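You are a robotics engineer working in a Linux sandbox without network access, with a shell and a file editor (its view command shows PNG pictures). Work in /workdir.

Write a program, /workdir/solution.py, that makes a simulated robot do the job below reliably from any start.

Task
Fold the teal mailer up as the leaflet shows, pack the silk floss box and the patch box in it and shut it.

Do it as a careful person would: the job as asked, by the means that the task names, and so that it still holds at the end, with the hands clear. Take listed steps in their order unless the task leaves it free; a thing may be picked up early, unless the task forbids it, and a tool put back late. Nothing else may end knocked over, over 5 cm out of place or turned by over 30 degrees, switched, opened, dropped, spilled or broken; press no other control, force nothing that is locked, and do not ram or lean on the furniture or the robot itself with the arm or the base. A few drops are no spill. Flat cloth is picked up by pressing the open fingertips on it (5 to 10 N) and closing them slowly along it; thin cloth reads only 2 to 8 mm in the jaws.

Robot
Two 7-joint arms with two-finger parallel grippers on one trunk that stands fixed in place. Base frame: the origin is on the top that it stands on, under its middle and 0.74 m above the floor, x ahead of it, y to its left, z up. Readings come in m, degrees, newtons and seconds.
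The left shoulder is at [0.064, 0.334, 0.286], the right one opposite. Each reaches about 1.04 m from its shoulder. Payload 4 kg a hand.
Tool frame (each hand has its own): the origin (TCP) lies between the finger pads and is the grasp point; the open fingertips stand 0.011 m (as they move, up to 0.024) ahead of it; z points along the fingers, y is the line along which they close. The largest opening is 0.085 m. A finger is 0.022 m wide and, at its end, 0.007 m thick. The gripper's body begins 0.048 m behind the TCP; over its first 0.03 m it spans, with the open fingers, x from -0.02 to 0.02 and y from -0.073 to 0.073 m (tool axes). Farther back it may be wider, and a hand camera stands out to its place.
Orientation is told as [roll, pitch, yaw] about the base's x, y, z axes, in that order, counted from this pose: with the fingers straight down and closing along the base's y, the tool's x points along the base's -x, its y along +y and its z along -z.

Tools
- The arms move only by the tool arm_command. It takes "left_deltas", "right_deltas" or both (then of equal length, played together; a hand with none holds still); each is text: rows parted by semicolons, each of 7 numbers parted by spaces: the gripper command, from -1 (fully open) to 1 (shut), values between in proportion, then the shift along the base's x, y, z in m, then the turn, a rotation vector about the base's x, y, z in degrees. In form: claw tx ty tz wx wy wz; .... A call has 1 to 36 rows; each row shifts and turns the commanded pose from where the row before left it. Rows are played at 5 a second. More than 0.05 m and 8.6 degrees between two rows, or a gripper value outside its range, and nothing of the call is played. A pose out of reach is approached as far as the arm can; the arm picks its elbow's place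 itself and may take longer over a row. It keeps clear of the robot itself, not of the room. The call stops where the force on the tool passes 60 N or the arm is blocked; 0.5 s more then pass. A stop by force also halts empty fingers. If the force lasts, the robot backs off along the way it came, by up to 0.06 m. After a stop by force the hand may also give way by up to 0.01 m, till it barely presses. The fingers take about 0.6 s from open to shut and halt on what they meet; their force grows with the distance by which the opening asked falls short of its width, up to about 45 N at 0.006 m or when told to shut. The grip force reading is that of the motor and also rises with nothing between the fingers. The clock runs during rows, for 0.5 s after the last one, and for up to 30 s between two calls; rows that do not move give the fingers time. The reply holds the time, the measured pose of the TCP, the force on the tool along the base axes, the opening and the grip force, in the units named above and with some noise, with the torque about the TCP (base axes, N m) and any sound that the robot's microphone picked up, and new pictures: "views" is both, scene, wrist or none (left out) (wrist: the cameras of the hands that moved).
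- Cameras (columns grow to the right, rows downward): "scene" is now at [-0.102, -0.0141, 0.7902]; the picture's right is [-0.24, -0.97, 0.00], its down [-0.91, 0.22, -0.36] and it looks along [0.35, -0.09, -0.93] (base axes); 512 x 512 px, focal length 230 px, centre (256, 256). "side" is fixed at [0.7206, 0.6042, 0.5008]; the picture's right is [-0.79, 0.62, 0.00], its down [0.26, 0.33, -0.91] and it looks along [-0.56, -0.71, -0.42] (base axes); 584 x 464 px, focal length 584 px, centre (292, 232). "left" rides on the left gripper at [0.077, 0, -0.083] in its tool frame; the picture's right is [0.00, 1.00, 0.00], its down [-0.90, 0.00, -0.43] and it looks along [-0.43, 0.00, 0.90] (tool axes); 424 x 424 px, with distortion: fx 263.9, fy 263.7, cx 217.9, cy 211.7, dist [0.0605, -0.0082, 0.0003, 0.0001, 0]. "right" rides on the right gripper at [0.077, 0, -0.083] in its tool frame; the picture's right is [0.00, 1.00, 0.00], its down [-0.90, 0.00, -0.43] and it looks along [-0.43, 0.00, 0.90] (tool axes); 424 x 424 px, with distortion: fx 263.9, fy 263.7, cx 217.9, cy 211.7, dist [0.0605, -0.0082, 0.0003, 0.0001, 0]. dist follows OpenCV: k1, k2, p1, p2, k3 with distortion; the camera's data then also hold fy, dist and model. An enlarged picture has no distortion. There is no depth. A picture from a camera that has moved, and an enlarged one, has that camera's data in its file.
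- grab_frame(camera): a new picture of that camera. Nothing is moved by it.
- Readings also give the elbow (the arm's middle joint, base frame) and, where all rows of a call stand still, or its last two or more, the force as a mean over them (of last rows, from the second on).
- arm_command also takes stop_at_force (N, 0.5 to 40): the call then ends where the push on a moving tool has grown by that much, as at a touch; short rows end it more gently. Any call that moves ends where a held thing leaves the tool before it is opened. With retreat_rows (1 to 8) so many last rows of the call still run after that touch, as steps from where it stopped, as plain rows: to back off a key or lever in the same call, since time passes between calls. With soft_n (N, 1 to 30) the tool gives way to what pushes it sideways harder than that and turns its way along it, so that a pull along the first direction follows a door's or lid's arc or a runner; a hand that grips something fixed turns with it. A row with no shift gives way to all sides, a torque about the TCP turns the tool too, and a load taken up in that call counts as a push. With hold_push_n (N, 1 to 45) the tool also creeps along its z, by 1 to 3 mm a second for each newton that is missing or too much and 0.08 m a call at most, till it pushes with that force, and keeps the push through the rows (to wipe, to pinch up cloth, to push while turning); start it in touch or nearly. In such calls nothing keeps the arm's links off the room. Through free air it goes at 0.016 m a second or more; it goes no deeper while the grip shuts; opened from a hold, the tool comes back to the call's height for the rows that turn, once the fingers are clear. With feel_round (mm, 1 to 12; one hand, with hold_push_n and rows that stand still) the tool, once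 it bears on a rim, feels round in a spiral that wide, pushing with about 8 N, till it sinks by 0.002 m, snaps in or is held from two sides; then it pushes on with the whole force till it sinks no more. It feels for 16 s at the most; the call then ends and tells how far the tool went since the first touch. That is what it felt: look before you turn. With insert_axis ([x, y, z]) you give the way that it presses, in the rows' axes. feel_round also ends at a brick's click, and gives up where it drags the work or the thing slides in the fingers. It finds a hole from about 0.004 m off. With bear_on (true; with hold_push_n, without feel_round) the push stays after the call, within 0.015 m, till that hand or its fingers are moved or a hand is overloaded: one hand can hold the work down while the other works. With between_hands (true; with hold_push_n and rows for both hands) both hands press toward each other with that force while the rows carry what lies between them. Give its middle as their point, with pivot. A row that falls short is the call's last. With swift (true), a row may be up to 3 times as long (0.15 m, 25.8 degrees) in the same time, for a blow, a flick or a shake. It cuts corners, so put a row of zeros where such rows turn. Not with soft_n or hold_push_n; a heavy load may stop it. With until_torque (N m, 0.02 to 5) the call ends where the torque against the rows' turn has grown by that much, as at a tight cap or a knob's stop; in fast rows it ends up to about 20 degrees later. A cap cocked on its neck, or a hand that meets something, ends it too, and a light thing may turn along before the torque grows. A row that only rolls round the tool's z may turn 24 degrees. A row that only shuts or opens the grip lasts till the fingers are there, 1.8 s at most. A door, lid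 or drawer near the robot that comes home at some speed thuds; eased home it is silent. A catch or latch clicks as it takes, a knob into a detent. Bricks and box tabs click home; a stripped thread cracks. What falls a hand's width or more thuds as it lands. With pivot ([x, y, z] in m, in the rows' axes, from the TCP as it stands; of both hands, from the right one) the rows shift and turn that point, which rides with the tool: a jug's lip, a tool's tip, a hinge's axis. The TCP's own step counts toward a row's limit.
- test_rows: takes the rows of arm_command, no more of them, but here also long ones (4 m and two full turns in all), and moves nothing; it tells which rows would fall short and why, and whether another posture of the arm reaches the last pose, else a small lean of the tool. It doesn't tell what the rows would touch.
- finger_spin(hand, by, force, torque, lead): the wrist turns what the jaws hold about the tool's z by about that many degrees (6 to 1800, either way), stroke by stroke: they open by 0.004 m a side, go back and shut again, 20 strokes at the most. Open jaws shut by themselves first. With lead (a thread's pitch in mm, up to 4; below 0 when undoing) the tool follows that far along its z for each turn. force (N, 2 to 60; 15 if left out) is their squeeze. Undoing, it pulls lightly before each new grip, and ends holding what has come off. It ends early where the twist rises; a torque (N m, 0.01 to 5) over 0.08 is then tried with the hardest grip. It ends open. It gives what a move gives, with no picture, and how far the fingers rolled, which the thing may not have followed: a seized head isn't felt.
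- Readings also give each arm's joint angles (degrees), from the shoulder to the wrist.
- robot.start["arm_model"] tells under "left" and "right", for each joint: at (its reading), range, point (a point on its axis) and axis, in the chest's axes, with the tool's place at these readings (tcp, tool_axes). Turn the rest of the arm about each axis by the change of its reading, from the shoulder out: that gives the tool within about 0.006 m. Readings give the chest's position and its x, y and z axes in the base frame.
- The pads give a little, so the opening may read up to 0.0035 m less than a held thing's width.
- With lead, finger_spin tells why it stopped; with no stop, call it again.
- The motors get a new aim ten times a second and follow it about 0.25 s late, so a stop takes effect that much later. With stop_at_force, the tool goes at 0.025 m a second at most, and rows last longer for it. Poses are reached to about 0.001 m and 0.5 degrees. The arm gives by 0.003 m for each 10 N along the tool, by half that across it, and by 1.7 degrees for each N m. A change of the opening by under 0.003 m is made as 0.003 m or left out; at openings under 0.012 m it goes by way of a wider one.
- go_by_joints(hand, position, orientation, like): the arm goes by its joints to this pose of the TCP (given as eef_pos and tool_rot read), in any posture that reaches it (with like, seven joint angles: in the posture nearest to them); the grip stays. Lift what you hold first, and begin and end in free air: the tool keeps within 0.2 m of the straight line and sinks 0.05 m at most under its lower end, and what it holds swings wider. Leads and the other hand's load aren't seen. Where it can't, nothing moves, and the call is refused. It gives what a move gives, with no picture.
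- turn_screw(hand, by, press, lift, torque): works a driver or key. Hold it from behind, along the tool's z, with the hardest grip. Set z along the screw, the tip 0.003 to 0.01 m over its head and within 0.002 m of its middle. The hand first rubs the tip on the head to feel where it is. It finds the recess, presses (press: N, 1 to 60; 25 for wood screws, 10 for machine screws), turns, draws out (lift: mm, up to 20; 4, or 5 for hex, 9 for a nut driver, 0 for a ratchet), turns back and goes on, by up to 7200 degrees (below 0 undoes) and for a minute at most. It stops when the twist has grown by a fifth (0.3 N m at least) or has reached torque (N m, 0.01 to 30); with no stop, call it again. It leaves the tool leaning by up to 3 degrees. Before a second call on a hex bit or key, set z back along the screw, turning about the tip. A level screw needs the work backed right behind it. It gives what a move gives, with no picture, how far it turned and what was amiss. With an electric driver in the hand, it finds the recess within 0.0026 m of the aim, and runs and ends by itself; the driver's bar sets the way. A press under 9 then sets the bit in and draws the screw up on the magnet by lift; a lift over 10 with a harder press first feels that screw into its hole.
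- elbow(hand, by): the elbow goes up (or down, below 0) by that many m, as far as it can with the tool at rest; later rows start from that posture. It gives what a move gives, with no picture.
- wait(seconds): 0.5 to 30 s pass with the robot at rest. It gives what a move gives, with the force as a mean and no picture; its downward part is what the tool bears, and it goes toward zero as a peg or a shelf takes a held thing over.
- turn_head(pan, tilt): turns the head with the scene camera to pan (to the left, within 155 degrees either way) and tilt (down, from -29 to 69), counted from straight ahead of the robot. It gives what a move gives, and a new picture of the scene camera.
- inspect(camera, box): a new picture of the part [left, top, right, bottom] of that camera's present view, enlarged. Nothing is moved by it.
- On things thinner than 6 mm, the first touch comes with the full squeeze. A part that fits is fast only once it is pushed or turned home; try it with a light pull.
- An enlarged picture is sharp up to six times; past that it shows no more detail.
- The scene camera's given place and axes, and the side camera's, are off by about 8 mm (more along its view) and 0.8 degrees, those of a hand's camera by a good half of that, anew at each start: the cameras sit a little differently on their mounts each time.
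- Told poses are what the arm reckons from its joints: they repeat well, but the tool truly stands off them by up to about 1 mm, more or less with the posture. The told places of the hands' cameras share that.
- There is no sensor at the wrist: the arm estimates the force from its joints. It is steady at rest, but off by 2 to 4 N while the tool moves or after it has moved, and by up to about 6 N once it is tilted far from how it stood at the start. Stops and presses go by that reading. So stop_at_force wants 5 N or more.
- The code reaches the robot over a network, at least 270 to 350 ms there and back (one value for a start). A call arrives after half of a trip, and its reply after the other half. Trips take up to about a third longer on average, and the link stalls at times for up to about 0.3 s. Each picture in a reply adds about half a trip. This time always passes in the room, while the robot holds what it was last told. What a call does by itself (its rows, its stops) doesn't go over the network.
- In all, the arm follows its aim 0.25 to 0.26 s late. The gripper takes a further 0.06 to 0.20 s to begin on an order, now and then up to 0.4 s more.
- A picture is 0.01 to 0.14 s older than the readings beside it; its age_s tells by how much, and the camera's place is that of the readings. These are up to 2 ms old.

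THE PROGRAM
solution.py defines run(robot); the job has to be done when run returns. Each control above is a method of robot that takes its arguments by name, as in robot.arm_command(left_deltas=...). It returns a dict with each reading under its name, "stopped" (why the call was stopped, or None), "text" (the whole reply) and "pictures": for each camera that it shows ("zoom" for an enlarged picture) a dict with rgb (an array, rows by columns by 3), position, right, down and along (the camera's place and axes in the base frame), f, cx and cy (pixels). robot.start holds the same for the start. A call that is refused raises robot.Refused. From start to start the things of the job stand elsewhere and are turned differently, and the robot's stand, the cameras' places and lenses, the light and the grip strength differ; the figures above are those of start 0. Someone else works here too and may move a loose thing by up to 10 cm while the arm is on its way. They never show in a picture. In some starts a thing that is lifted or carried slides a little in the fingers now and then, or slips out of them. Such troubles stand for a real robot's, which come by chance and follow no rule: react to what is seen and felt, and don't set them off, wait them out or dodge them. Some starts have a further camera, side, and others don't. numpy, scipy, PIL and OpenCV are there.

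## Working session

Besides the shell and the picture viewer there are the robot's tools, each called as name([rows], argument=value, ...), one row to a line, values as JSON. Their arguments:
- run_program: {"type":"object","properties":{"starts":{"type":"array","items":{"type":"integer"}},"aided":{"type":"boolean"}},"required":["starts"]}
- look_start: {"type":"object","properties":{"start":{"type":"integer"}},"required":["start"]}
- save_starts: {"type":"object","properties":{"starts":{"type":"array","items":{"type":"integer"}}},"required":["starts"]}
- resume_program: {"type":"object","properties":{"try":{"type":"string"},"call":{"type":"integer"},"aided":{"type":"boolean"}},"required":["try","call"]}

Start 0 reads:
time: 0.0
left_eef_pos: [0.3767, -0.0055, 0.2772]
left_tool_rot: [0.0, 0.0, 0.0]
left_contact_force: [0.0, 0.0, 0.0]
left_ft_torque: [0.0, 0.0, 0.0]
left_finger_gap: 0.0851
left_grip_force: 0.0
left_joint angles: [41.7, 22.6, -7.1, 83.9, 2.9, 73.6, 130.9]
left_elbow: [0.184, 0.2269, 0.6751]
right_eef_pos: [0.4765, -0.5097, 0.3009]
right_tool_rot: [0.0, 0.0, 0.0]
right_contact_force: [0.0, 0.0, 0.0]
right_ft_torque: [0.0, 0.0, 0.0]
right_finger_gap: 0.0851
right_grip_force: 0.0
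right_joint angles: [5.2, 23.5, 43.4, 83.5, -16.2, 79.4, -141.2]
right_elbow: [0.2321, -0.3219, 0.6701]
chest position: [-0.0001, -0.0, 0.2859]
chest axes: [[1.0, -0.0002, 0.0], [0.0002, 1.0, 0.0], [0.0, 0.0, 1.0]]
head pan, tilt: [-13.7, 68.8]
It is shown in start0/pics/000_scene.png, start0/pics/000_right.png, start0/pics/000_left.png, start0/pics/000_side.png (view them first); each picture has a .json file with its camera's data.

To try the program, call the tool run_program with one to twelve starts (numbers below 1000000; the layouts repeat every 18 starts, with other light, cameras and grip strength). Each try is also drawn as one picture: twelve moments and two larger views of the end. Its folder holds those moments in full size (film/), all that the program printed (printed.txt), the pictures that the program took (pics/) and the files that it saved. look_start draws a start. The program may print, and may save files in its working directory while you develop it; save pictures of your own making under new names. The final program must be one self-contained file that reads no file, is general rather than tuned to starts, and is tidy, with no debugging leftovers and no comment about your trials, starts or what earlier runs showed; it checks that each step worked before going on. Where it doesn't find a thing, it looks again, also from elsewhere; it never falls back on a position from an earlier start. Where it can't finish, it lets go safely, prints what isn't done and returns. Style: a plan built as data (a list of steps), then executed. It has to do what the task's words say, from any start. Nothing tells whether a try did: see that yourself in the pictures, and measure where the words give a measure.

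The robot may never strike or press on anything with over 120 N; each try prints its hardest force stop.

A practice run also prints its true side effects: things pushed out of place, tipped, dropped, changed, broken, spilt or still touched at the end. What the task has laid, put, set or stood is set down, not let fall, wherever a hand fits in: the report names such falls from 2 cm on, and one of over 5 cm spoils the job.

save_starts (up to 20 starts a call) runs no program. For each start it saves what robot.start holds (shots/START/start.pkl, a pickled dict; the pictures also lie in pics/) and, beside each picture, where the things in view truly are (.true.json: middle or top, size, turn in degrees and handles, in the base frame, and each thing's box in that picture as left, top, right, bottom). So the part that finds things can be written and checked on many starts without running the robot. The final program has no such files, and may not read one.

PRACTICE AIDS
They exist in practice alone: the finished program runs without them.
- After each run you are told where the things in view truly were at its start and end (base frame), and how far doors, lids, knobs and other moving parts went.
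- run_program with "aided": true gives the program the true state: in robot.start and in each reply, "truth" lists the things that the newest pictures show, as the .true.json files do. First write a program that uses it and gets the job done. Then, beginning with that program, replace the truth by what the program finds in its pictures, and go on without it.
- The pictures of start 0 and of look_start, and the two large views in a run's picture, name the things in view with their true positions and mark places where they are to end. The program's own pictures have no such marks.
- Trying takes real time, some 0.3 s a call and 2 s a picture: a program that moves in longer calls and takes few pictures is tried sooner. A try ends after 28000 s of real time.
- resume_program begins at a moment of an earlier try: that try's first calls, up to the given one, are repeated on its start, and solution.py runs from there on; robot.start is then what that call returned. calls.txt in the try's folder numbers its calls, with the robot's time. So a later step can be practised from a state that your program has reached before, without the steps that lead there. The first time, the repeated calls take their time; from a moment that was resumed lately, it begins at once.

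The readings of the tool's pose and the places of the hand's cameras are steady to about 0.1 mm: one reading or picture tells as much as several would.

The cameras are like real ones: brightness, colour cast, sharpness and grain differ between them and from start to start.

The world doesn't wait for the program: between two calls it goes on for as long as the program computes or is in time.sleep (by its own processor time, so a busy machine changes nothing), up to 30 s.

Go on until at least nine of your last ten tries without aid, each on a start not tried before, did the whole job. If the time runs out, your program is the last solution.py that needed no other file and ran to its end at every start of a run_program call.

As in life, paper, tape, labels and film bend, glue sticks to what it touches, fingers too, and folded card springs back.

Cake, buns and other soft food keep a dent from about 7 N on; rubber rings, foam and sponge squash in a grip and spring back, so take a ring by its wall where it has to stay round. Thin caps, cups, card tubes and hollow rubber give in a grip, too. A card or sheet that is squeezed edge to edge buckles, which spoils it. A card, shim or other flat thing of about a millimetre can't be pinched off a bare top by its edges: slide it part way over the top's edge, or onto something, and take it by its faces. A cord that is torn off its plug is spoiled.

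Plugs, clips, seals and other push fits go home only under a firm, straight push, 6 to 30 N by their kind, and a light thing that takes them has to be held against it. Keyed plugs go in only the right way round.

```bash
cd /workdir; ls -laR . | head -50; cat start0/pics/*.json; nproc; free -g; python3 -c "import cv2, scipy, numpy; print(cv2.__version__, scipy.__version__, numpy.__version__)"
```

```text
.:
total 16
drwxr-xr-x  4 agent agent 4096 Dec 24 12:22 .
drwxr-xr-x 22 root  root  4096 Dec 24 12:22 ..
drwxr-xr-x  2 agent agent 4096 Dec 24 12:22 pics
drwxr-xr-x  3 agent agent 4096 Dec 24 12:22 start0

./pics:
total 8
drwxr-xr-x 2 agent agent 4096 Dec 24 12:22 .
drwxr-xr-x 4 agent agent 4096 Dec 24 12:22 ..

./start0:
total 12
drwxr-xr-x 3 agent agent 4096 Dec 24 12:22 .
drwxr-xr-x 4 agent agent 4096 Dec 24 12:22 ..
drwxr-xr-x 2 agent agent 4096 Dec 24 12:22 pics

./start0/pics:
total 1328
drwxr-xr-x 2 agent agent   4096 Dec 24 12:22 .
drwxr-xr-x 3 agent agent   4096 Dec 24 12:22 ..
-rw-r--r-- 1 agent agent    272 Jan  1  1970 000_left.json
-rw-r--r-- 1 agent agent 250360 Jan  1  1970 000_left.png
-rw-r--r-- 1 agent agent    275 Jan  1  1970 000_right.json
-rw-r--r-- 1 agent agent 220936 Jan  1  1970 000_right.png
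-rw-r--r-- 1 agent agent    197 Jan  1  1970 000_scene.json
-rw-r--r-- 1 agent agent 424193 Jan  1  1970 000_scene.png
-rw-r--r-- 1 agent agent    198 Jan  1  1970 000_side.json
-rw-r--r-- 1 agent agent 433697 Jan  1  1970 000_side.png
{"position": [0.2991, -0.0053, 0.3596], "right": [-0.0017, 1.0, -0.0], "down": [0.9022, 0.0016, 0.4313], "along": [0.4313, 0.0007, -0.9022], "f": 263.9, "cx": 217.9, "cy": 211.7, "fy": 263.7, "dist": [0.0605, -0.0082, 0.0003, 0.0001, 0], "model": "radial", "age_s": 0.105}{"position": [0.4005, -0.5089, 0.3841], "right": [-0.0027, 1.0, -0.0001], "down": [0.9024, 0.0026, 0.4308], "along": [0.4308, 0.0012, -0.9024], "f": 263.9, "cx": 217.9, "cy": 211.7, "fy": 263.7, "dist": [0.0605, -0.0082, 0.0003, 0.0001, 0], "model": "radial", "age_s": 0.129}{"position": [-0.102, -0.0141, 0.7902], "right": [-0.237, -0.9715, 0.0], "down": [-0.9055, 0.2209, -0.3624], "along": [0.352, -0.0859, -0.932], "f": 230.2, "cx": 256.0, "cy": 256.0, "age_s": 0.104}{"position": [0.7206, 0.6042, 0.5008], "right": [-0.7854, 0.6189, 0.0], "down": [0.2603, 0.3304, -0.9072], "along": [-0.5615, -0.7126, -0.4206], "f": 583.6, "cx": 292.0, "cy": 232.0, "age_s": 0.127}2
               total        used        free      shared  buff/cache   available
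Mem:               3           0           3           0           0           3
Swap:              0           0           0
4.12.0 1.16.1 2.3.5
```

View /workdir/start0/pics/000_scene.png

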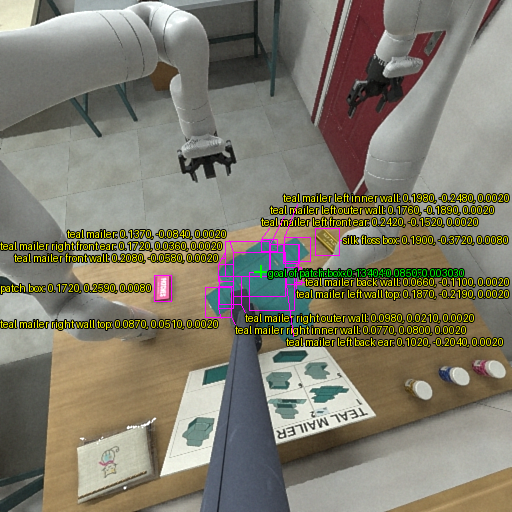

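View /workdir/start0/pics/000_side.png

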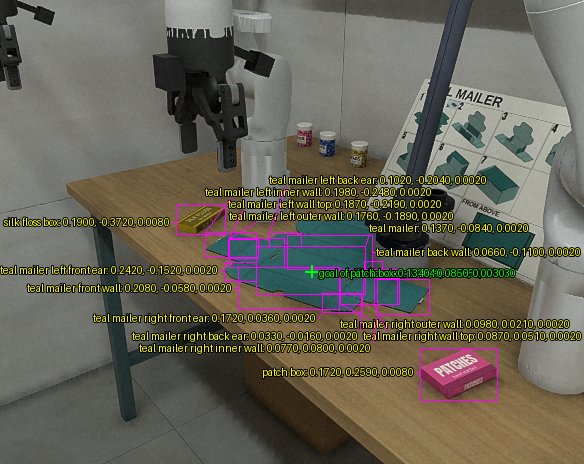

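View /workdir/start0/pics/000_left.png

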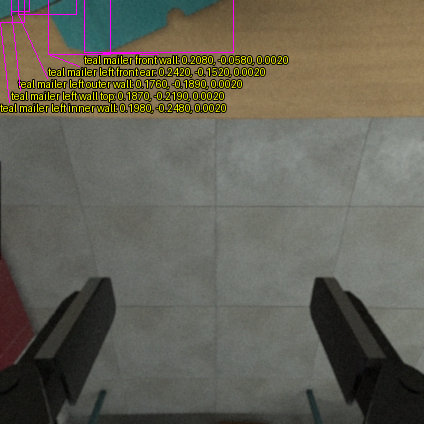

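View /workdir/start0/pics/000_right.png

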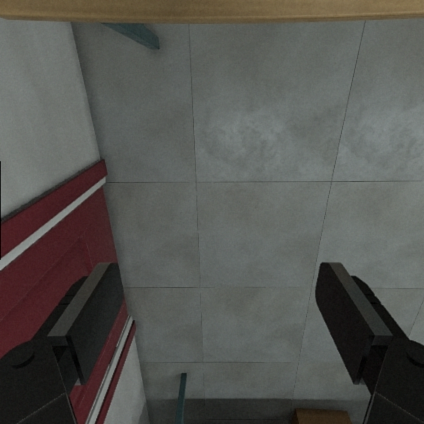

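save_starts(starts=[0,1,2,3,4,5,6,7,8,9,10,11,12,13,14,15,16,17])

```text
shots/0: start.pkl, pics/000_scene.true.json, pics/000_right.true.json, pics/000_left.true.json, pics/000_side.true.json
shots/1: start.pkl, pics/000_scene.true.json, pics/000_right.true.json, pics/000_left.true.json, pics/000_side.true.json
shots/2: start.pkl, pics/000_scene.true.json, pics/000_right.true.json, pics/000_left.true.json, pics/000_side.true.json
shots/3: start.pkl, pics/000_scene.true.json, pics/000_right.true.json, pics/000_left.true.json, pics/000_side.true.json
shots/4: start.pkl, pics/000_scene.true.json, pics/000_right.true.json, pics/000_left.true.json, pics/000_side.true.json
shots/5: start.pkl, pics/000_scene.true.json, pics/000_right.true.json, pics/000_left.true.json, pics/000_side.true.json
shots/6: start.pkl, pics/000_scene.true.json, pics/000_right.true.json, pics/000_left.true.json, pics/000_side.true.json
shots/7: start.pkl, pics/000_scene.true.json, pics/000_right.true.json, pics/000_left.true.json, pics/000_side.true.json
shots/8: start.pkl, pics/000_scene.true.json, pics/000_right.true.json, pics/000_left.true.json, pics/000_side.true.json
shots/9: start.pkl, pics/000_scene.true.json, pics/000_right.true.json, pics/000_left.true.json, pics/000_side.true.json
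shots/10: start.pkl, pics/000_scene.true.json, pics/000_right.true.json, pics/000_left.true.json, pics/000_side.true.json
shots/11: start.pkl, pics/000_scene.true.json, pics/000_right.true.json, pics/000_left.true.json, pics/000_side.true.json
shots/12: start.pkl, pics/000_scene.true.json, pics/000_right.true.json, pics/000_left.true.json, pics/000_side.true.json
shots/13: start.pkl, pics/000_scene.true.json, pics/000_right.true.json, pics/000_left.true.json, pics/000_side.true.json
shots/14: start.pkl, pics/000_scene.true.json, pics/000_right.true.json, pics/000_left.true.json, pics/000_side.true.json
shots/15: start.pkl, pics/000_scene.true.json, pics/000_right.true.json, pics/000_left.true.json, pics/000_side.true.json
shots/16: start.pkl, pics/000_scene.true.json, pics/000_right.true.json, pics/000_left.true.json, pics/000_side.true.json
shots/17: start.pkl, pics/000_scene.true.json, pics/000_right.true.json, pics/000_left.true.json, pics/000_side.true.json
```

```bash
cd /workdir; ls shots/0 shots/0/pics; cat shots/0/pics/000_scene.true.json; echo; python3 -c "
import pickle
d=pickle.load(open('shots/0/start.pkl','rb'))
for k,v in d.items():
    if k=='pictures':
        for c,p in v.items(): print(c,{a:(b.shape if hasattr(b,'shape') and b.size>10 else b) for a,b in p.items()})
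    else: print(k,v)
"
```

```text
shots/0:
pics
start.pkl

shots/0/pics:
000_left.json
000_left.png
000_left.true.json
000_right.json
000_right.png
000_right.true.json
000_scene.json
000_scene.png
000_scene.true.json
000_side.json
000_side.png
000_side.true.json
{"time_s": 0.0, "things": [{"name": "teal mailer", "centre": [0.137, -0.084, 0.002], "size": [0.166, 0.095, 0.003], "yaw": 110.0, "tilt": 0, "foot_top_z": [0.0, 0.003], "box": [233, 252, 285, 296]}, {"name": "silk floss box", "centre": [0.19, -0.372, 0.008], "size": [0.105, 0.05, 0.016], "yaw": -155.0, "tilt": 0, "foot_top_z": [0.0, 0.016], "box": [315, 228, 339, 255]}, {"name": "teal mailer inside", "top": [0.134, -0.085, 0.003], "size": [0.122, 0.068], "yaw": 110.0}, {"name": "patch box", "centre": [0.172, 0.259, 0.008], "size": [0.085, 0.052, 0.016], "yaw": 173.0, "tilt": 0, "foot_top_z": [0.0, 0.016], "box": [154, 275, 171, 301]}, {"name": "teal mailer front wall", "centre": [0.208, -0.058, 0.002], "moves": "turns", "axis": [0.35, -0.94, 0.0], "pivot": [0.182, -0.067, 0.002], "now": 0.0, "shut_open": [90.0, 0.0], "box": [225, 241, 269, 276]}, {"name": "teal mailer left front ear", "centre": [0.242, -0.152, 0.002], "handles": [[0.244, -0.168, 0.002]], "moves": "turns", "axis": [-0.94, -0.35, 0.0], "pivot": [0.237, -0.132, 0.002], "now": -0.0, "shut_open": [90.0, 0.0], "box": [261, 239, 277, 251]}, {"name": "teal mailer right front ear", "centre": [0.172, 0.036, 0.002], "handles": [[0.164, 0.049, 0.002]], "moves": "turns", "axis": [0.94, 0.35, 0.0], "pivot": [0.182, 0.018, 0.002], "now": -0.0, "shut_open": [90.0, 0.0], "box": [218, 264, 233, 281]}, {"name": "teal mailer left outer wall", "centre": [0.176, -0.189, 0.002], "moves": "turns", "axis": [-0.94, -0.35, 0.0], "pivot": [0.166, -0.162, 0.002], "now": -0.0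, "shut_open": [90.0, 0.0], "box": [270, 244, 298, 272]}, {"name": "teal mailer right outer wall", "centre": [0.098, 0.021, 0.002], "moves": "turns", "axis": [0.94, 0.35, 0.0], "pivot": [0.108, -0.006, 0.002], "now": -0.0, "shut_open": [90.0, 0.0], "box": [219, 276, 241, 304]}, {"name": "teal mailer left wall top", "centre": [0.187, -0.219, 0.002], "moves": "turns", "axis": [-0.94, -0.35, 0.0], "pivot": [0.186, -0.215, 0.002], "now": -0.0, "shut_open": [90.0, 0.0], "box": [283, 244, 299, 263]}, {"name": "teal mailer right wall top", "centre": [0.087, 0.051, 0.002], "moves": "turns", "axis": [0.94, 0.35, 0.0], "pivot": [0.089, 0.048, 0.002], "now": -0.0, "shut_open": [90.0, 0.0], "box": [218, 286, 233, 308]}, {"name": "teal mailer left inner wall", "centre": [0.198, -0.248, 0.002], "handles": [[0.205, -0.267, 0.002]], "moves": "turns", "axis": [-0.94, -0.35, 0.0], "pivot": [0.188, -0.222, 0.002], "now": -0.0, "shut_open": [90.0, 0.0], "box": [284, 237, 310, 261]}, {"name": "teal mailer right inner wall", "centre": [0.077, 0.08, 0.002], "handles": [[0.07, 0.099, 0.002]], "moves": "turns", "axis": [0.94, 0.35, 0.0], "pivot": [0.086, 0.054, 0.002], "now": -0.0, "shut_open": [90.0, 0.0], "box": [205, 287, 231, 317]}, {"name": "teal mailer back wall", "centre": [0.066, -0.11, 0.002], "moves": "turns", "axis": [-0.35, 0.94, 0.0], "pivot": [0.093, -0.1, 0.002], "now": -0.0, "shut_open": [90.0, 0.0], "box": [249, 272, 294, 310]}, {"name": "teal mailer left back ear", "centre": [0.102, -0.204, 0.002], "handles": [[0.111, -0.217, 0.002]], "moves": "turns", "axis": [-0.94, -0.35, 0.0], "pivot": [0.093, -0.186, 0.002], "now": 0.0, "shut_open": [90.0, 0.0], "box": [286, 267, 301, 284]}, {"name": "teal mailer right back ear", "centre": [0.033, -0.016, 0.002], "handles": [[0.031, 0.0, 0.002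]], "moves": "turns", "axis": [0.94, 0.35, 0.0], "pivot": [0.038, -0.036, 0.002], "now": 0.0, "shut_open": [90.0, 0.0]}]}
stopped None
text time: 0.0
left_eef_pos: [0.3767, -0.0055, 0.2772]
left_tool_rot: [0.0, 0.0, 0.0]
left_contact_force: [0.0, 0.0, 0.0]
left_ft_torque: [0.0, 0.0, 0.0]
left_finger_gap: 0.0851
left_grip_force: 0.0
left_joint angles: [41.7, 22.6, -7.1, 83.9, 2.9, 73.6, 130.9]
left_elbow: [0.184, 0.2269, 0.6751]
right_eef_pos: [0.4765, -0.5097, 0.3009]
right_tool_rot: [0.0, 0.0, 0.0]
right_contact_force: [0.0, 0.0, 0.0]
right_ft_torque: [0.0, 0.0, 0.0]
right_finger_gap: 0.0851
right_grip_force: 0.0
right_joint angles: [5.2, 23.5, 43.4, 83.5, -16.2, 79.4, -141.2]
right_elbow: [0.2321, -0.3219, 0.6701]
chest position: [-0.0001, -0.0, 0.2859]
chest axes: [[1.0, -0.0002, 0.0], [0.0002, 1.0, 0.0], [0.0, 0.0, 1.0]]
head pan, tilt: [-13.7, 68.8]
time 0.0
left_eef_pos [0.3767, -0.0055, 0.2772]
left_tool_rot [0.0, 0.0, 0.0]
left_contact_force [0.0, 0.0, 0.0]
left_ft_torque [0.0, 0.0, 0.0]
left_finger_gap 0.0851
left_grip_force 0.0
left_joint angles [41.7, 22.6, -7.1, 83.9, 2.9, 73.6, 130.9]
left_elbow [0.184, 0.2269, 0.6751]
right_eef_pos [0.4765, -0.5097, 0.3009]
right_tool_rot [0.0, 0.0, 0.0]
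right_contact_force [0.0, 0.0, 0.0]
right_ft_torque [0.0, 0.0, 0.0]
right_finger_gap 0.0851
right_grip_force 0.0
right_joint angles [5.2, 23.5, 43.4, 83.5, -16.2, 79.4, -141.2]
right_elbow [0.2321, -0.3219, 0.6701]
chest position [-0.0001, -0.0, 0.2859]
chest axes [[1.0, -0.0002, 0.0], [0.0002, 1.0, 0.0], [0.0, 0.0, 1.0]]
head pan, tilt [-13.7, 68.8]
scene {'position': array([-0.102 , -0.0141,  0.7902]), 'right': array([-0.237 , -0.9715,  0.    ]), 'down': array([-0.9055,  0.2209, -0.3624]), 'along': array([ 0.352 , -0.0859, -0.932 ]), 'f': 230.2, 'cx': 256.0, 'cy': 256.0, 'age_s': 0.104, 'rgb': (512, 512, 3)}
right {'position': array([ 0.4005, -0.5089,  0.3841]), 'right': array([-2.7e-03,  1.0e+00, -1.0e-04]), 'down': array([0.9024, 0.0026, 0.4308]), 'along': array([ 0.4308,  0.0012, -0.9024]), 'f': 263.9, 'cx': 217.9, 'cy': 211.7, 'fy': 263.7, 'dist': array([ 0.0605, -0.0082,  0.0003,  0.0001,  0.    ]), 'model': 'radial', 'age_s': 0.129, 'rgb': (424, 424, 3)}
left {'position': array([ 0.2991, -0.0053,  0.3596]), 'right': array([-0.0017,  1.    , -0.    ]), 'down': array([0.9022, 0.0016, 0.4313]), 'along': array([ 4.313e-01,  7.000e-04, -9.022e-01]), 'f': 263.9, 'cx': 217.9, 'cy': 211.7, 'fy': 263.7, 'dist': array([ 0.0605, -0.0082,  0.0003,  0.0001,  0.    ]), 'model': 'radial', 'age_s': 0.105, 'rgb': (424, 424, 3)}
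side {'position': array([0.7206, 0.6042, 0.5008]), 'right': array([-0.7854,  0.6189,  0.    ]), 'down': array([ 0.2603,  0.3304, -0.9072]), 'along': array([-0.5615, -0.7126, -0.4206]), 'f': 583.6, 'cx': 292.0, 'cy': 232.0, 'age_s': 0.127, 'rgb': (464, 584, 3)}
arm_model {'left': {'at': [41.71, 22.56, -7.11, 83.93, 2.85, 73.64, 130.92], 'range': [[-175.0, 175.0], [-126.0, 126.0], [-175.0, 175.0], [2.0, 145.0], [-175.0, 175.0], [-117.0, 117.0], [-175.0, 175.0]], 'point': [[0.06, 0.33, -0.1283], [0.0636, 0.334, 0.0], [0.1281, 0.2851, 0.1943], [0.1836, 0.2271, 0.3889], [0.3098, 0.0717, 0.3306], [0.3763, -0.0052, 0.3009], [0.3763, -0.0054, 0.1334]], 'axis': [[0.0, 0.0, -1.0], [0.6654, 0.7465, 0.0], [0.2864, -0.2553, 0.9235], [0.7456, 0.6647, -0.0475], [0.6286, -0.7252, -0.281], [0.7557, 0.655, 0.0002], [0.0006, -0.0003, -1.0]], 'slides': [False, False, False, False, False, False, False], 'tcp': [0.3764, -0.0054, -0.0086], 'tool_axes': [[-1.0, 0.0001, -0.0006], [0.0001, 1.0, -0.0003], [0.0006, -0.0003, -1.0]]}, 'right': {'at': [5.22, 23.5, 43.38, 83.45, -16.17, 79.41, -141.21], 'range': [[-175.0, 175.0], [-126.0, 126.0], [-175.0, 175.0], [2.0, 145.0], [-175.0, 175.0], [-117.0, 117.0], [-175.0, 175.0]], 'point': [[0.06, -0.33, -0.1283], [0.0605, -0.3354, 0.0], [0.1446, -0.3341, 0.193], [0.2317, -0.3215, 0.3842], [0.3951, -0.4447, 0.3442], [0.4765, -0.5097, 0.3248], [0.4766, -0.5096, 0.1573]], 'axis': [[0.0, 0.0, 1.0], [-0.091, 0.9959, 0.0], [-0.397, -0.0363, -0.9171], [0.5611, 0.7812, -0.2738], [-0.7669, 0.6151, 0.1834], [0.6257, 0.7801, 0.0], [-0.0003, 0.0003, 1.0]], 'slides': [False, False, False, False, False, False, False], 'tcp': [0.4767, -0.5096, 0.0153], 'tool_axes': [[-1.0, -0.0009, -0.0003], [-0.0009, 1.0, -0.0003], [0.0003, -0.0003, -1.0]]}}
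```

View /workdir/shots/0/pics/000_scene.png

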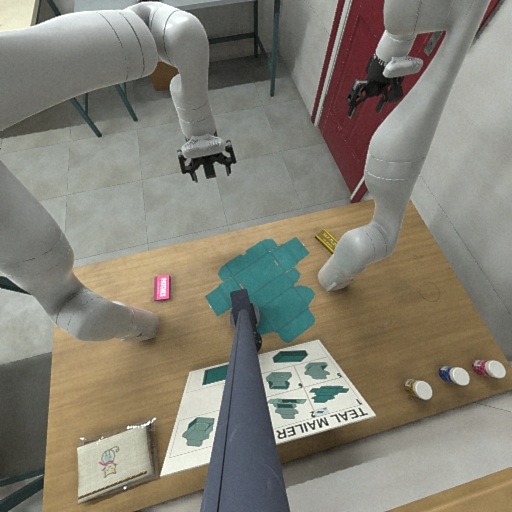

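View /workdir/shots/0/pics/000_side.png

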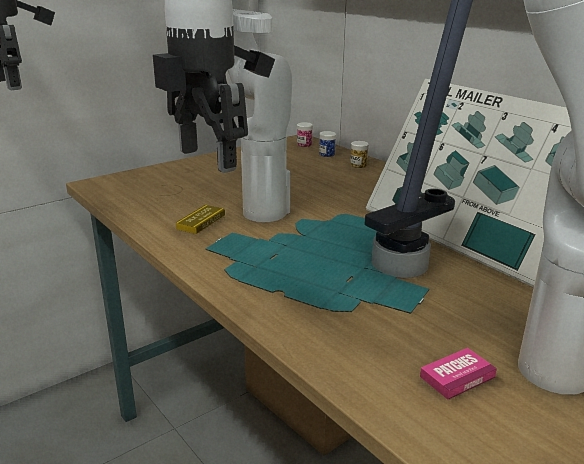

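```bash
cd /workdir; mkdir -p v; python3 -c "
import cv2, numpy as np, json, os
for g in range(3):
    ims=[]
    for s in range(6*g,6*g+6):
        im=cv2.imread(f'shots/{s}/pics/000_scene.png'); 
        im=cv2.resize(im,(512,512))
        cv2.putText(im,str(s),(5,25),0,1,(0,0,255),2); ims.append(im)
    cv2.imwrite(f'v/m{g}.png',np.vstack([np.hstack(ims[:3]),np.hstack(ims[3:])]))
import pickle
for s in range(18):
    t=json.load(open(f'shots/{s}/pics/000_scene.true.json'))['things']
    d=pickle.load(open(f'shots/{s}/start.pkl','rb'))
    print(s, list(d['pictures']), d['pictures']['scene']['position'], d['pictures']['scene']['f'], d['head pan, tilt'], d['chest position'], d['arm_model']['left']['point'][0], d['arm_model']['right']['point'][0])
    for x in t:
        if 'size' in x: print('   ',x['name'],x.get('centre',x.get('top')),x['size'],x['yaw'])
"
```

```text
0 ['scene', 'right', 'left', 'side'] [-0.102  -0.0141  0.7902] 230.2 [-13.7, 68.8] [-0.0001, -0.0, 0.2859] [0.06, 0.33, -0.1283] [0.06, -0.33, -0.1283]
    teal mailer [0.137, -0.084, 0.002] [0.166, 0.095, 0.003] 110.0
    silk floss box [0.19, -0.372, 0.008] [0.105, 0.05, 0.016] -155.0
    teal mailer inside [0.134, -0.085, 0.003] [0.122, 0.068] 110.0
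    patch box [0.172, 0.259, 0.008] [0.085, 0.052, 0.016] 173.0
1 ['scene', 'right', 'left', 'side'] [-0.1089 -0.0308  0.7902] 215.5 [-31.1, 68.8] [0.0001, -0.0003, 0.2858] [0.06, 0.33, -0.1283] [0.06, -0.33, -0.1283]
    teal mailer [0.194, -0.116, 0.002] [0.166, 0.095, 0.003] -154.0
    silk floss box [0.138, -0.557, 0.008] [0.105, 0.05, 0.016] 18.0
    teal mailer inside [0.196, -0.119, 0.003] [0.122, 0.068] -154.0
    patch box [0.18, 0.09, 0.008] [0.085, 0.052, 0.016] 57.0
2 ['scene', 'right', 'left', 'side'] [-0.1007  0.0099  0.7893] 231.8 [9.5, 68.8] [-0.0, -0.0001, 0.2858] [0.06, 0.33, -0.1283] [0.06, -0.33, -0.1283]
    teal mailer [0.136, -0.022, 0.002] [0.166, 0.095, 0.003] 114.0
    silk floss box [0.161, -0.281, 0.008] [0.105, 0.05, 0.016] 93.0
    teal mailer inside [0.132, -0.024, 0.003] [0.122, 0.068] 114.0
    patch box [0.183, 0.352, 0.008] [0.085, 0.052, 0.016] 81.0
3 ['scene', 'right', 'left', 'side'] [-0.1014 -0.0379  0.7983] 248.3 [-32.9, 61.6] [0.0001, 0.0, 0.2858] [0.06, 0.33, -0.1283] [0.06, -0.33, -0.1283]
    teal mailer [0.117, -0.149, 0.002] [0.166, 0.095, 0.003] 155.0
    silk floss box [0.142, 0.108, 0.008] [0.105, 0.05, 0.016] 77.0
    teal mailer inside [0.115, -0.153, 0.003] [0.122, 0.068] 155.0
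    patch box [0.143, -0.681, 0.008] [0.085, 0.052, 0.016] -105.0
    ribbon reel [0.59, -0.102, 0.531] [0.08, 0.08, 0.022] -85.0
    ribbon reel [0.59, -0.279, 0.531] [0.08, 0.08, 0.022] -90.0
    mailer leaflet [0.485, -0.28, 0.133] [0.42, 0.193, 0.265] -90.0
    bead pot [0.573, 0.09, 0.031] [0.046, 0.044, 0.061] -83.0
    sequin pot [0.568, 0.21, 0.031] [0.046, 0.044, 0.061] -104.0
4 ['scene', 'right', 'left', 'side'] [-0.097  -0.0044  0.7927] 222.1 [-4.0, 66.4] [-0.0001, -0.0001, 0.2859] [0.06, 0.33, -0.1283] [0.06, -0.33, -0.1283]
    teal mailer [0.166, -0.089, 0.002] [0.166, 0.095, 0.003] 97.0
    silk floss box [0.177, -0.412, 0.008] [0.105, 0.05, 0.016] -105.0
    teal mailer inside [0.162, -0.09, 0.003] [0.122, 0.068] 97.0
    patch box [0.168, 0.343, 0.008] [0.085, 0.052, 0.016] -126.0
5 ['scene', 'right', 'left', 'side'] [-0.11    0.0325  0.7902] 250.8 [33.1, 68.8] [-0.0, 0.0, 0.286] [0.06, 0.33, -0.1283] [0.06, -0.33, -0.1283]
    teal mailer [0.117, 0.184, 0.002] [0.166, 0.095, 0.003] 10.0
    silk floss box [0.107, 0.622, 0.008] [0.105, 0.05, 0.016] 160.0
    teal mailer inside [0.116, 0.188, 0.003] [0.122, 0.068] 10.0
    patch box [0.063, -0.111, 0.008] [0.085, 0.052, 0.016] 91.0
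    mailer leaflet [0.489, 0.185, 0.133] [0.42, 0.193, 0.265] -88.0
    ribbon reel [0.59, 0.029, 0.531] [0.08, 0.08, 0.022] -96.0
    ribbon reel [0.59, 0.221, 0.531] [0.08, 0.08, 0.022] -90.0
    carded pouch [0.531, -0.282, 0.026] [0.198, 0.128, 0.017] -87.0
    carded pouch [0.531, -0.281, 0.009] [0.198, 0.128, 0.017] -91.0
6 ['scene', 'right', 'left', 'side'] [-0.098   0.0123  0.7927] 235.7 [11.2, 66.4] [0.0, 0.0, 0.286] [0.06, 0.33, -0.1283] [0.06, -0.33, -0.1283]
    teal mailer [0.176, 0.178, 0.002] [0.166, 0.095, 0.003] 133.0
    silk floss box [0.122, -0.128, 0.008] [0.105, 0.05, 0.016] -51.0
    teal mailer inside [0.173, 0.175, 0.003] [0.122, 0.068] 133.0
    patch box [0.21, 0.39, 0.008] [0.085, 0.052, 0.016] -179.0
7 ['scene', 'right', 'left', 'side'] [-0.1079 -0.0292  0.7902] 193.6 [-29.3, 68.8] [0.0, 0.0001, 0.2859] [0.06, 0.33, -0.1283] [0.06, -0.33, -0.1283]
    teal mailer [0.111, -0.161, 0.002] [0.166, 0.095, 0.003] 72.0
    silk floss box [0.073, 0.225, 0.008] [0.105, 0.05, 0.016] 5.0
    teal mailer inside [0.107, -0.159, 0.003] [0.122, 0.068] 72.0
    patch box [0.114, -0.582, 0.008] [0.085, 0.052, 0.016] -88.0
    ribbon reel [0.59, -0.179, 0.531] [0.08, 0.08, 0.022] -90.0
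    mailer leaflet [0.507, -0.281, 0.133] [0.42, 0.193, 0.265] -88.0
    bead pot [0.573, 0.19, 0.031] [0.046, 0.044, 0.061] -83.0
8 ['scene', 'right', 'left', 'side'] [-0.0967  0.0091  0.7934] 213.3 [8.2, 65.8] [-0.0, -0.0001, 0.2859] [0.06, 0.33, -0.1283] [0.06, -0.33, -0.1283]
    teal mailer [0.138, 0.092, 0.002] [0.166, 0.095, 0.003] -77.0
    silk floss box [0.177, 0.37, 0.008] [0.105, 0.05, 0.016] -110.0
    teal mailer inside [0.142, 0.093, 0.003] [0.122, 0.068] -77.0
    patch box [0.093, -0.195, 0.008] [0.085, 0.052, 0.016] -135.0
    mailer leaflet [0.47, 0.185, 0.133] [0.42, 0.193, 0.265] -76.0
    ribbon reel [0.59, 0.479, 0.531] [0.08, 0.08, 0.022] -91.0
    bead pot [0.573, 0.49, 0.031] [0.046, 0.044, 0.061] -83.0
9 ['scene', 'right', 'left', 'side'] [-0.0933  0.0067  0.7958] 266.1 [5.7, 63.7] [-0.0, 0.0001, 0.2859] [0.06, 0.33, -0.1283] [0.06, -0.33, -0.1283]
    teal mailer [0.107, 0.148, 0.002] [0.166, 0.095, 0.003] -175.0
    silk floss box [0.166, -0.272, 0.008] [0.105, 0.05, 0.016] -117.0
    teal mailer inside [0.107, 0.144, 0.003] [0.122, 0.068] -175.0
    patch box [0.184, 0.39, 0.008] [0.085, 0.052, 0.016] -107.0
10 ['scene', 'right', 'left', 'side'] [-0.1059 -0.0516  0.8032] 241.1 [-43.7, 57.7] [0.0, -0.0001, 0.2856] [0.06, 0.33, -0.1283] [0.06, -0.33, -0.1283]
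    teal mailer [0.195, -0.258, 0.002] [0.166, 0.095, 0.003] 112.0
    silk floss box [0.138, -0.595, 0.008] [0.105, 0.05, 0.016] 169.0
    teal mailer inside [0.191, -0.259, 0.003] [0.122, 0.068] 112.0
    patch box [0.246, -0.01, 0.008] [0.085, 0.052, 0.016] 79.0
11 ['scene', 'right', 'left', 'side'] [-0.1061  0.0258  0.7902] 195.2 [25.6, 68.8] [0.0, 0.0001, 0.2858] [0.06, 0.33, -0.1283] [0.06, -0.33, -0.1283]
    teal mailer [0.154, 0.148, 0.002] [0.166, 0.095, 0.003] 73.0
    silk floss box [0.248, -0.195, 0.008] [0.105, 0.05, 0.016] -2.0
    teal mailer inside [0.15, 0.149, 0.003] [0.122, 0.068] 73.0
    patch box [0.047, 0.554, 0.008] [0.085, 0.052, 0.016] 35.0
12 ['scene', 'right', 'left', 'side'] [-0.0944 -0.0128  0.7957] 249.2 [-11.0, 63.8] [-0.0, -0.0001, 0.286] [0.06, 0.33, -0.1283] [0.06, -0.33, -0.1283]
    teal mailer [0.161, -0.068, 0.002] [0.166, 0.095, 0.003] -121.0
    silk floss box [0.189, 0.223, 0.008] [0.105, 0.05, 0.016] -108.0
    teal mailer inside [0.164, -0.07, 0.003] [0.122, 0.068] -121.0
    patch box [0.171, -0.306, 0.008] [0.085, 0.052, 0.016] -159.0
    mailer leaflet [0.521, -0.097, 0.133] [0.42, 0.193, 0.265] -93.0
    ribbon reel [0.59, -0.455, 0.531] [0.08, 0.08, 0.022] -91.0
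    carded pouch [0.531, -0.582, 0.026] [0.198, 0.128, 0.017] -87.0
    carded pouch [0.531, -0.581, 0.009] [0.198, 0.128, 0.017] -91.0
    ribbon reel [0.59, -0.079, 0.531] [0.08, 0.08, 0.022] -90.0
    ribbon reel [0.59, -0.271, 0.531] [0.08, 0.08, 0.022] -96.0
    bead pot [0.573, 0.29, 0.031] [0.046, 0.044, 0.061] -83.0
13 ['scene', 'right', 'left', 'side'] [-0.1034  0.0141  0.7893] 205.7 [14.0, 69.6] [0.0, -0.0001, 0.2859] [0.06, 0.33, -0.1283] [0.06, -0.33, -0.1283]
    teal mailer [0.154, 0.119, 0.002] [0.166, 0.095, 0.003] 139.0
    silk floss box [0.139, -0.146, 0.008] [0.105, 0.05, 0.016] -159.0
    teal mailer inside [0.151, 0.116, 0.003] [0.122, 0.068] 139.0
    patch box [0.197, 0.439, 0.008] [0.085, 0.052, 0.016] -103.0
14 ['scene', 'right', 'left', 'side'] [-0.1004  0.0023  0.7902] 209.0 [2.3, 68.8] [-0.0001, -0.0, 0.2858] [0.06, 0.33, -0.1283] [0.06, -0.33, -0.1283]
    teal mailer [0.204, 0.042, 0.002] [0.166, 0.095, 0.003] -176.0
    silk floss box [0.192, 0.253, 0.008] [0.105, 0.05, 0.016] -159.0
    teal mailer inside [0.204, 0.038, 0.003] [0.122, 0.068] -176.0
    patch box [0.035, -0.21, 0.008] [0.085, 0.052, 0.016] -172.0
    mailer leaflet [0.511, -0.187, 0.133] [0.42, 0.193, 0.265] -88.0
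    ribbon reel [0.59, 0.279, 0.531] [0.08, 0.08, 0.022] -91.0
    bead pot [0.573, 0.29, 0.031] [0.046, 0.044, 0.061] -83.0
    ribbon reel [0.59, -0.079, 0.531] [0.08, 0.08, 0.022] -90.0
    sequin pot [0.568, 0.41, 0.031] [0.046, 0.044, 0.061] -104.0
    ribbon reel [0.59, 0.098, 0.531] [0.08, 0.08, 0.022] -85.0
    ribbon reel [0.59, 0.482, 0.531] [0.08, 0.08, 0.022] -86.0
15 ['scene', 'right', 'left', 'side'] [-0.0986 -0.0257  0.7955] 202.7 [-22.7, 63.9] [0.0001, 0.0001, 0.2858] [0.06, 0.33, -0.1283] [0.06, -0.33, -0.1283]
    teal mailer [0.146, -0.089, 0.002] [0.166, 0.095, 0.003] 171.0
    silk floss box [0.091, 0.117, 0.008] [0.105, 0.05, 0.016] -119.0
    teal mailer inside [0.146, -0.093, 0.003] [0.122, 0.068] 171.0
    patch box [0.07, -0.55, 0.008] [0.085, 0.052, 0.016] 1.0
    mailer leaflet [0.453, -0.246, 0.133] [0.42, 0.193, 0.265] -109.0
    bead pot [0.573, 0.09, 0.031] [0.046, 0.044, 0.061] -83.0
    ribbon reel [0.59, -0.102, 0.531] [0.08, 0.08, 0.022] -85.0
    sequin pot [0.568, 0.21, 0.031] [0.046, 0.044, 0.061] -104.0
    ribbon reel [0.59, 0.079, 0.531] [0.08, 0.08, 0.022] -91.0
16 ['scene', 'right', 'left', 'side'] [-0.1021  0.0147  0.7902] 257.6 [14.2, 68.8] [0.0001, -0.0001, 0.2858] [0.06, 0.33, -0.1283] [0.06, -0.33, -0.1283]
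    teal mailer [0.129, 0.148, 0.002] [0.166, 0.095, 0.003] 144.0
    silk floss box [0.131, -0.163, 0.008] [0.105, 0.05, 0.016] 113.0
    teal mailer inside [0.126, 0.145, 0.003] [0.122, 0.068] 144.0
    patch box [0.204, 0.369, 0.008] [0.085, 0.052, 0.016] -79.0
17 ['scene', 'right', 'left', 'side'] [-0.1047 -0.0349  0.7944] 263.9 [-32.3, 64.9] [0.0001, 0.0001, 0.2858] [0.06, 0.33, -0.1283] [0.06, -0.33, -0.1283]
    teal mailer [0.073, -0.18, 0.002] [0.166, 0.095, 0.003] -93.0
    silk floss box [0.26, 0.014, 0.008] [0.105, 0.05, 0.016] 13.0
    teal mailer inside [0.077, -0.181, 0.003] [0.122, 0.068] -93.0
    patch box [0.196, -0.396, 0.008] [0.085, 0.052, 0.016] 70.0
    mailer leaflet [0.521, -0.078, 0.133] [0.42, 0.193, 0.265] -89.0
    carded pouch [0.531, -0.682, 0.026] [0.198, 0.128, 0.017] -87.0
    carded pouch [0.531, -0.681, 0.009] [0.198, 0.128, 0.017] -91.0
    ribbon reel [0.59, -0.179, 0.531] [0.08, 0.08, 0.022] -90.0
    bead pot [0.573, 0.19, 0.031] [0.046, 0.044, 0.061] -83.0
```

View /workdir/v/m0.png

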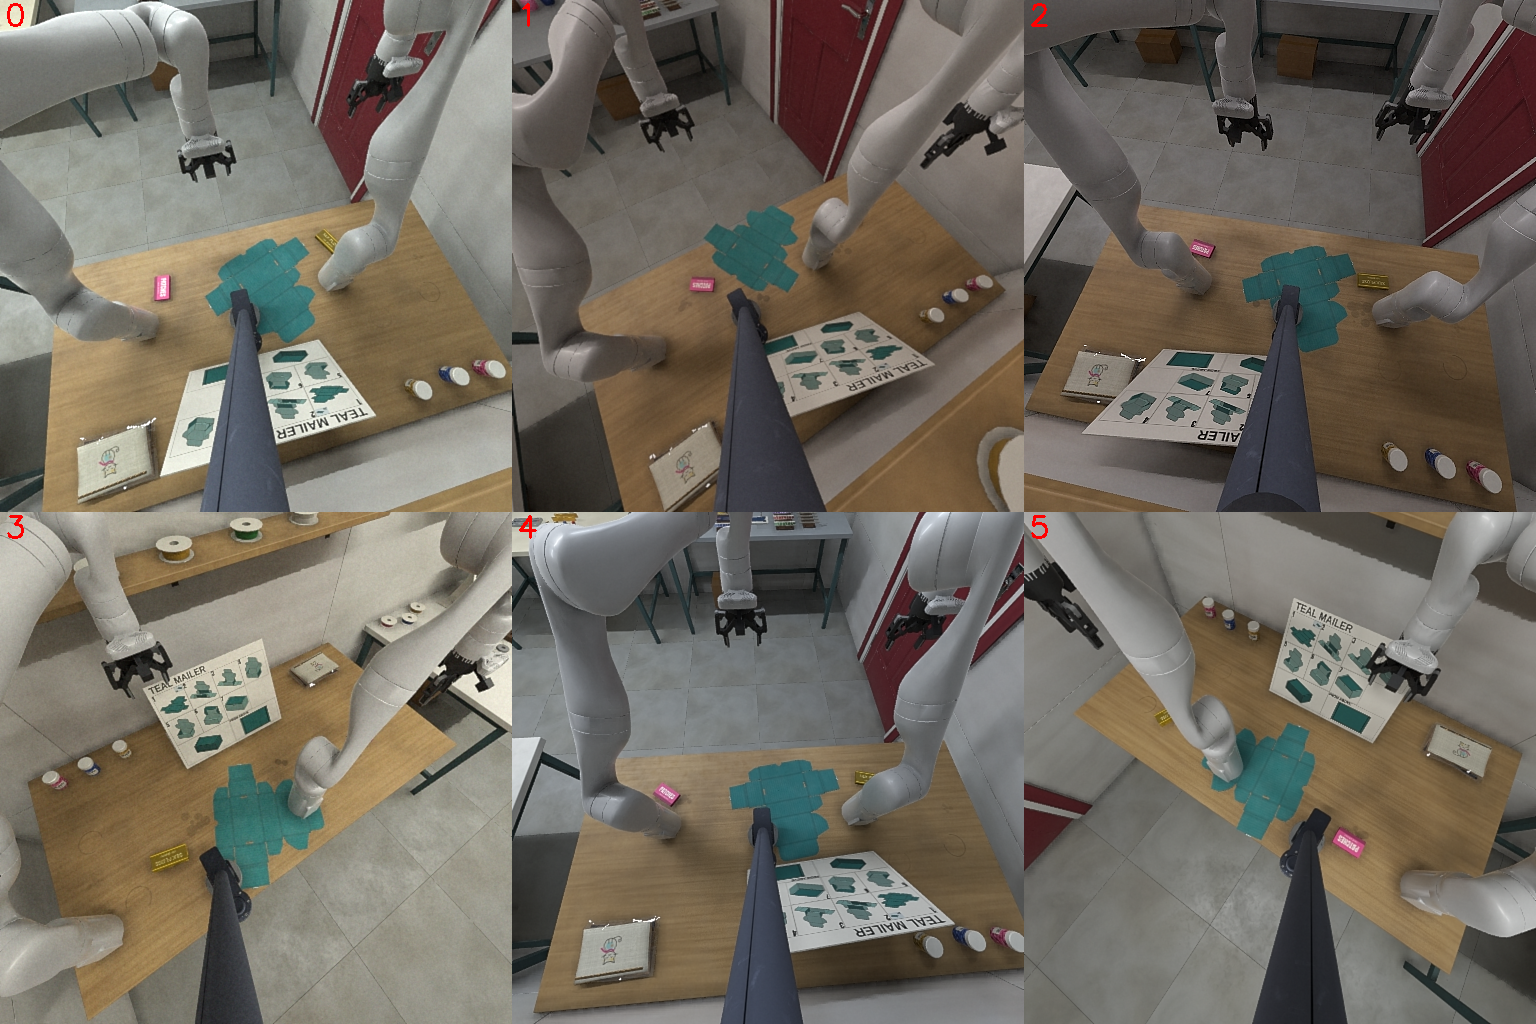

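View /workdir/v/m1.png

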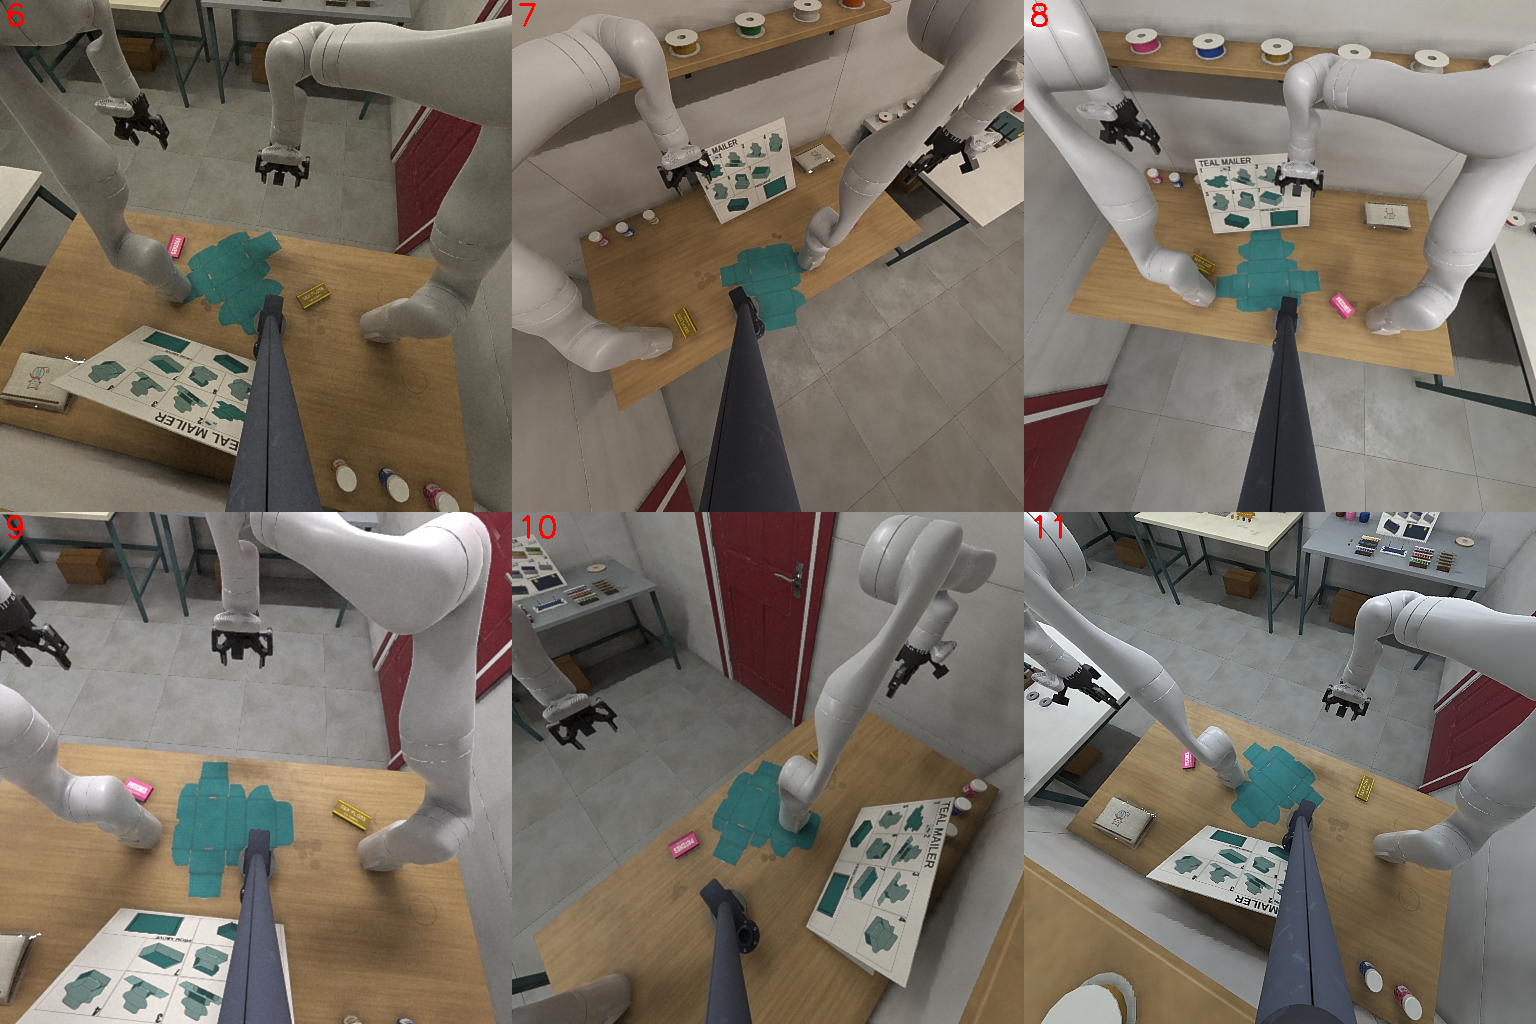

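View /workdir/v/m2.png

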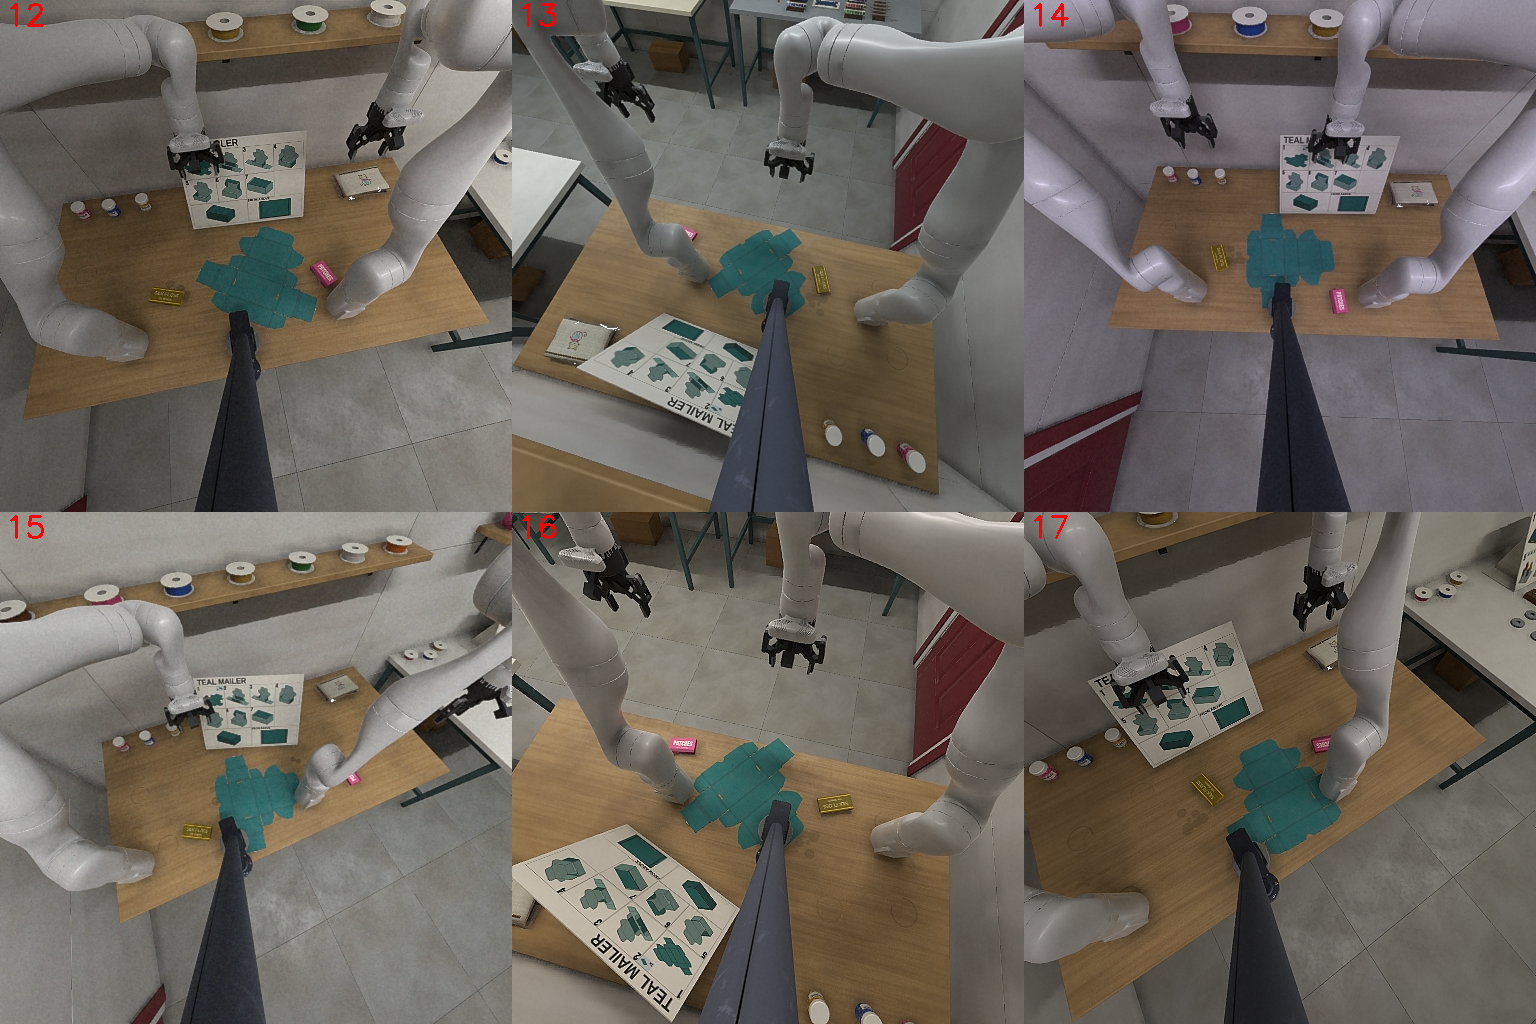

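```bash
cd /workdir; python3 -c "
import cv2, numpy as np, json, os
for g in range(3):
    ims=[]
    for s in range(6*g,6*g+6):
        im=cv2.imread(f'shots/{s}/pics/000_side.png'); 
        im=cv2.resize(im,(584,464))
        cv2.putText(im,str(s),(5,25),0,1,(0,0,255),2); ims.append(im)
    cv2.imwrite(f'v/s{g}.png',np.vstack([np.hstack(ims[:3]),np.hstack(ims[3:])]))
"
```

```text
(no output)
```

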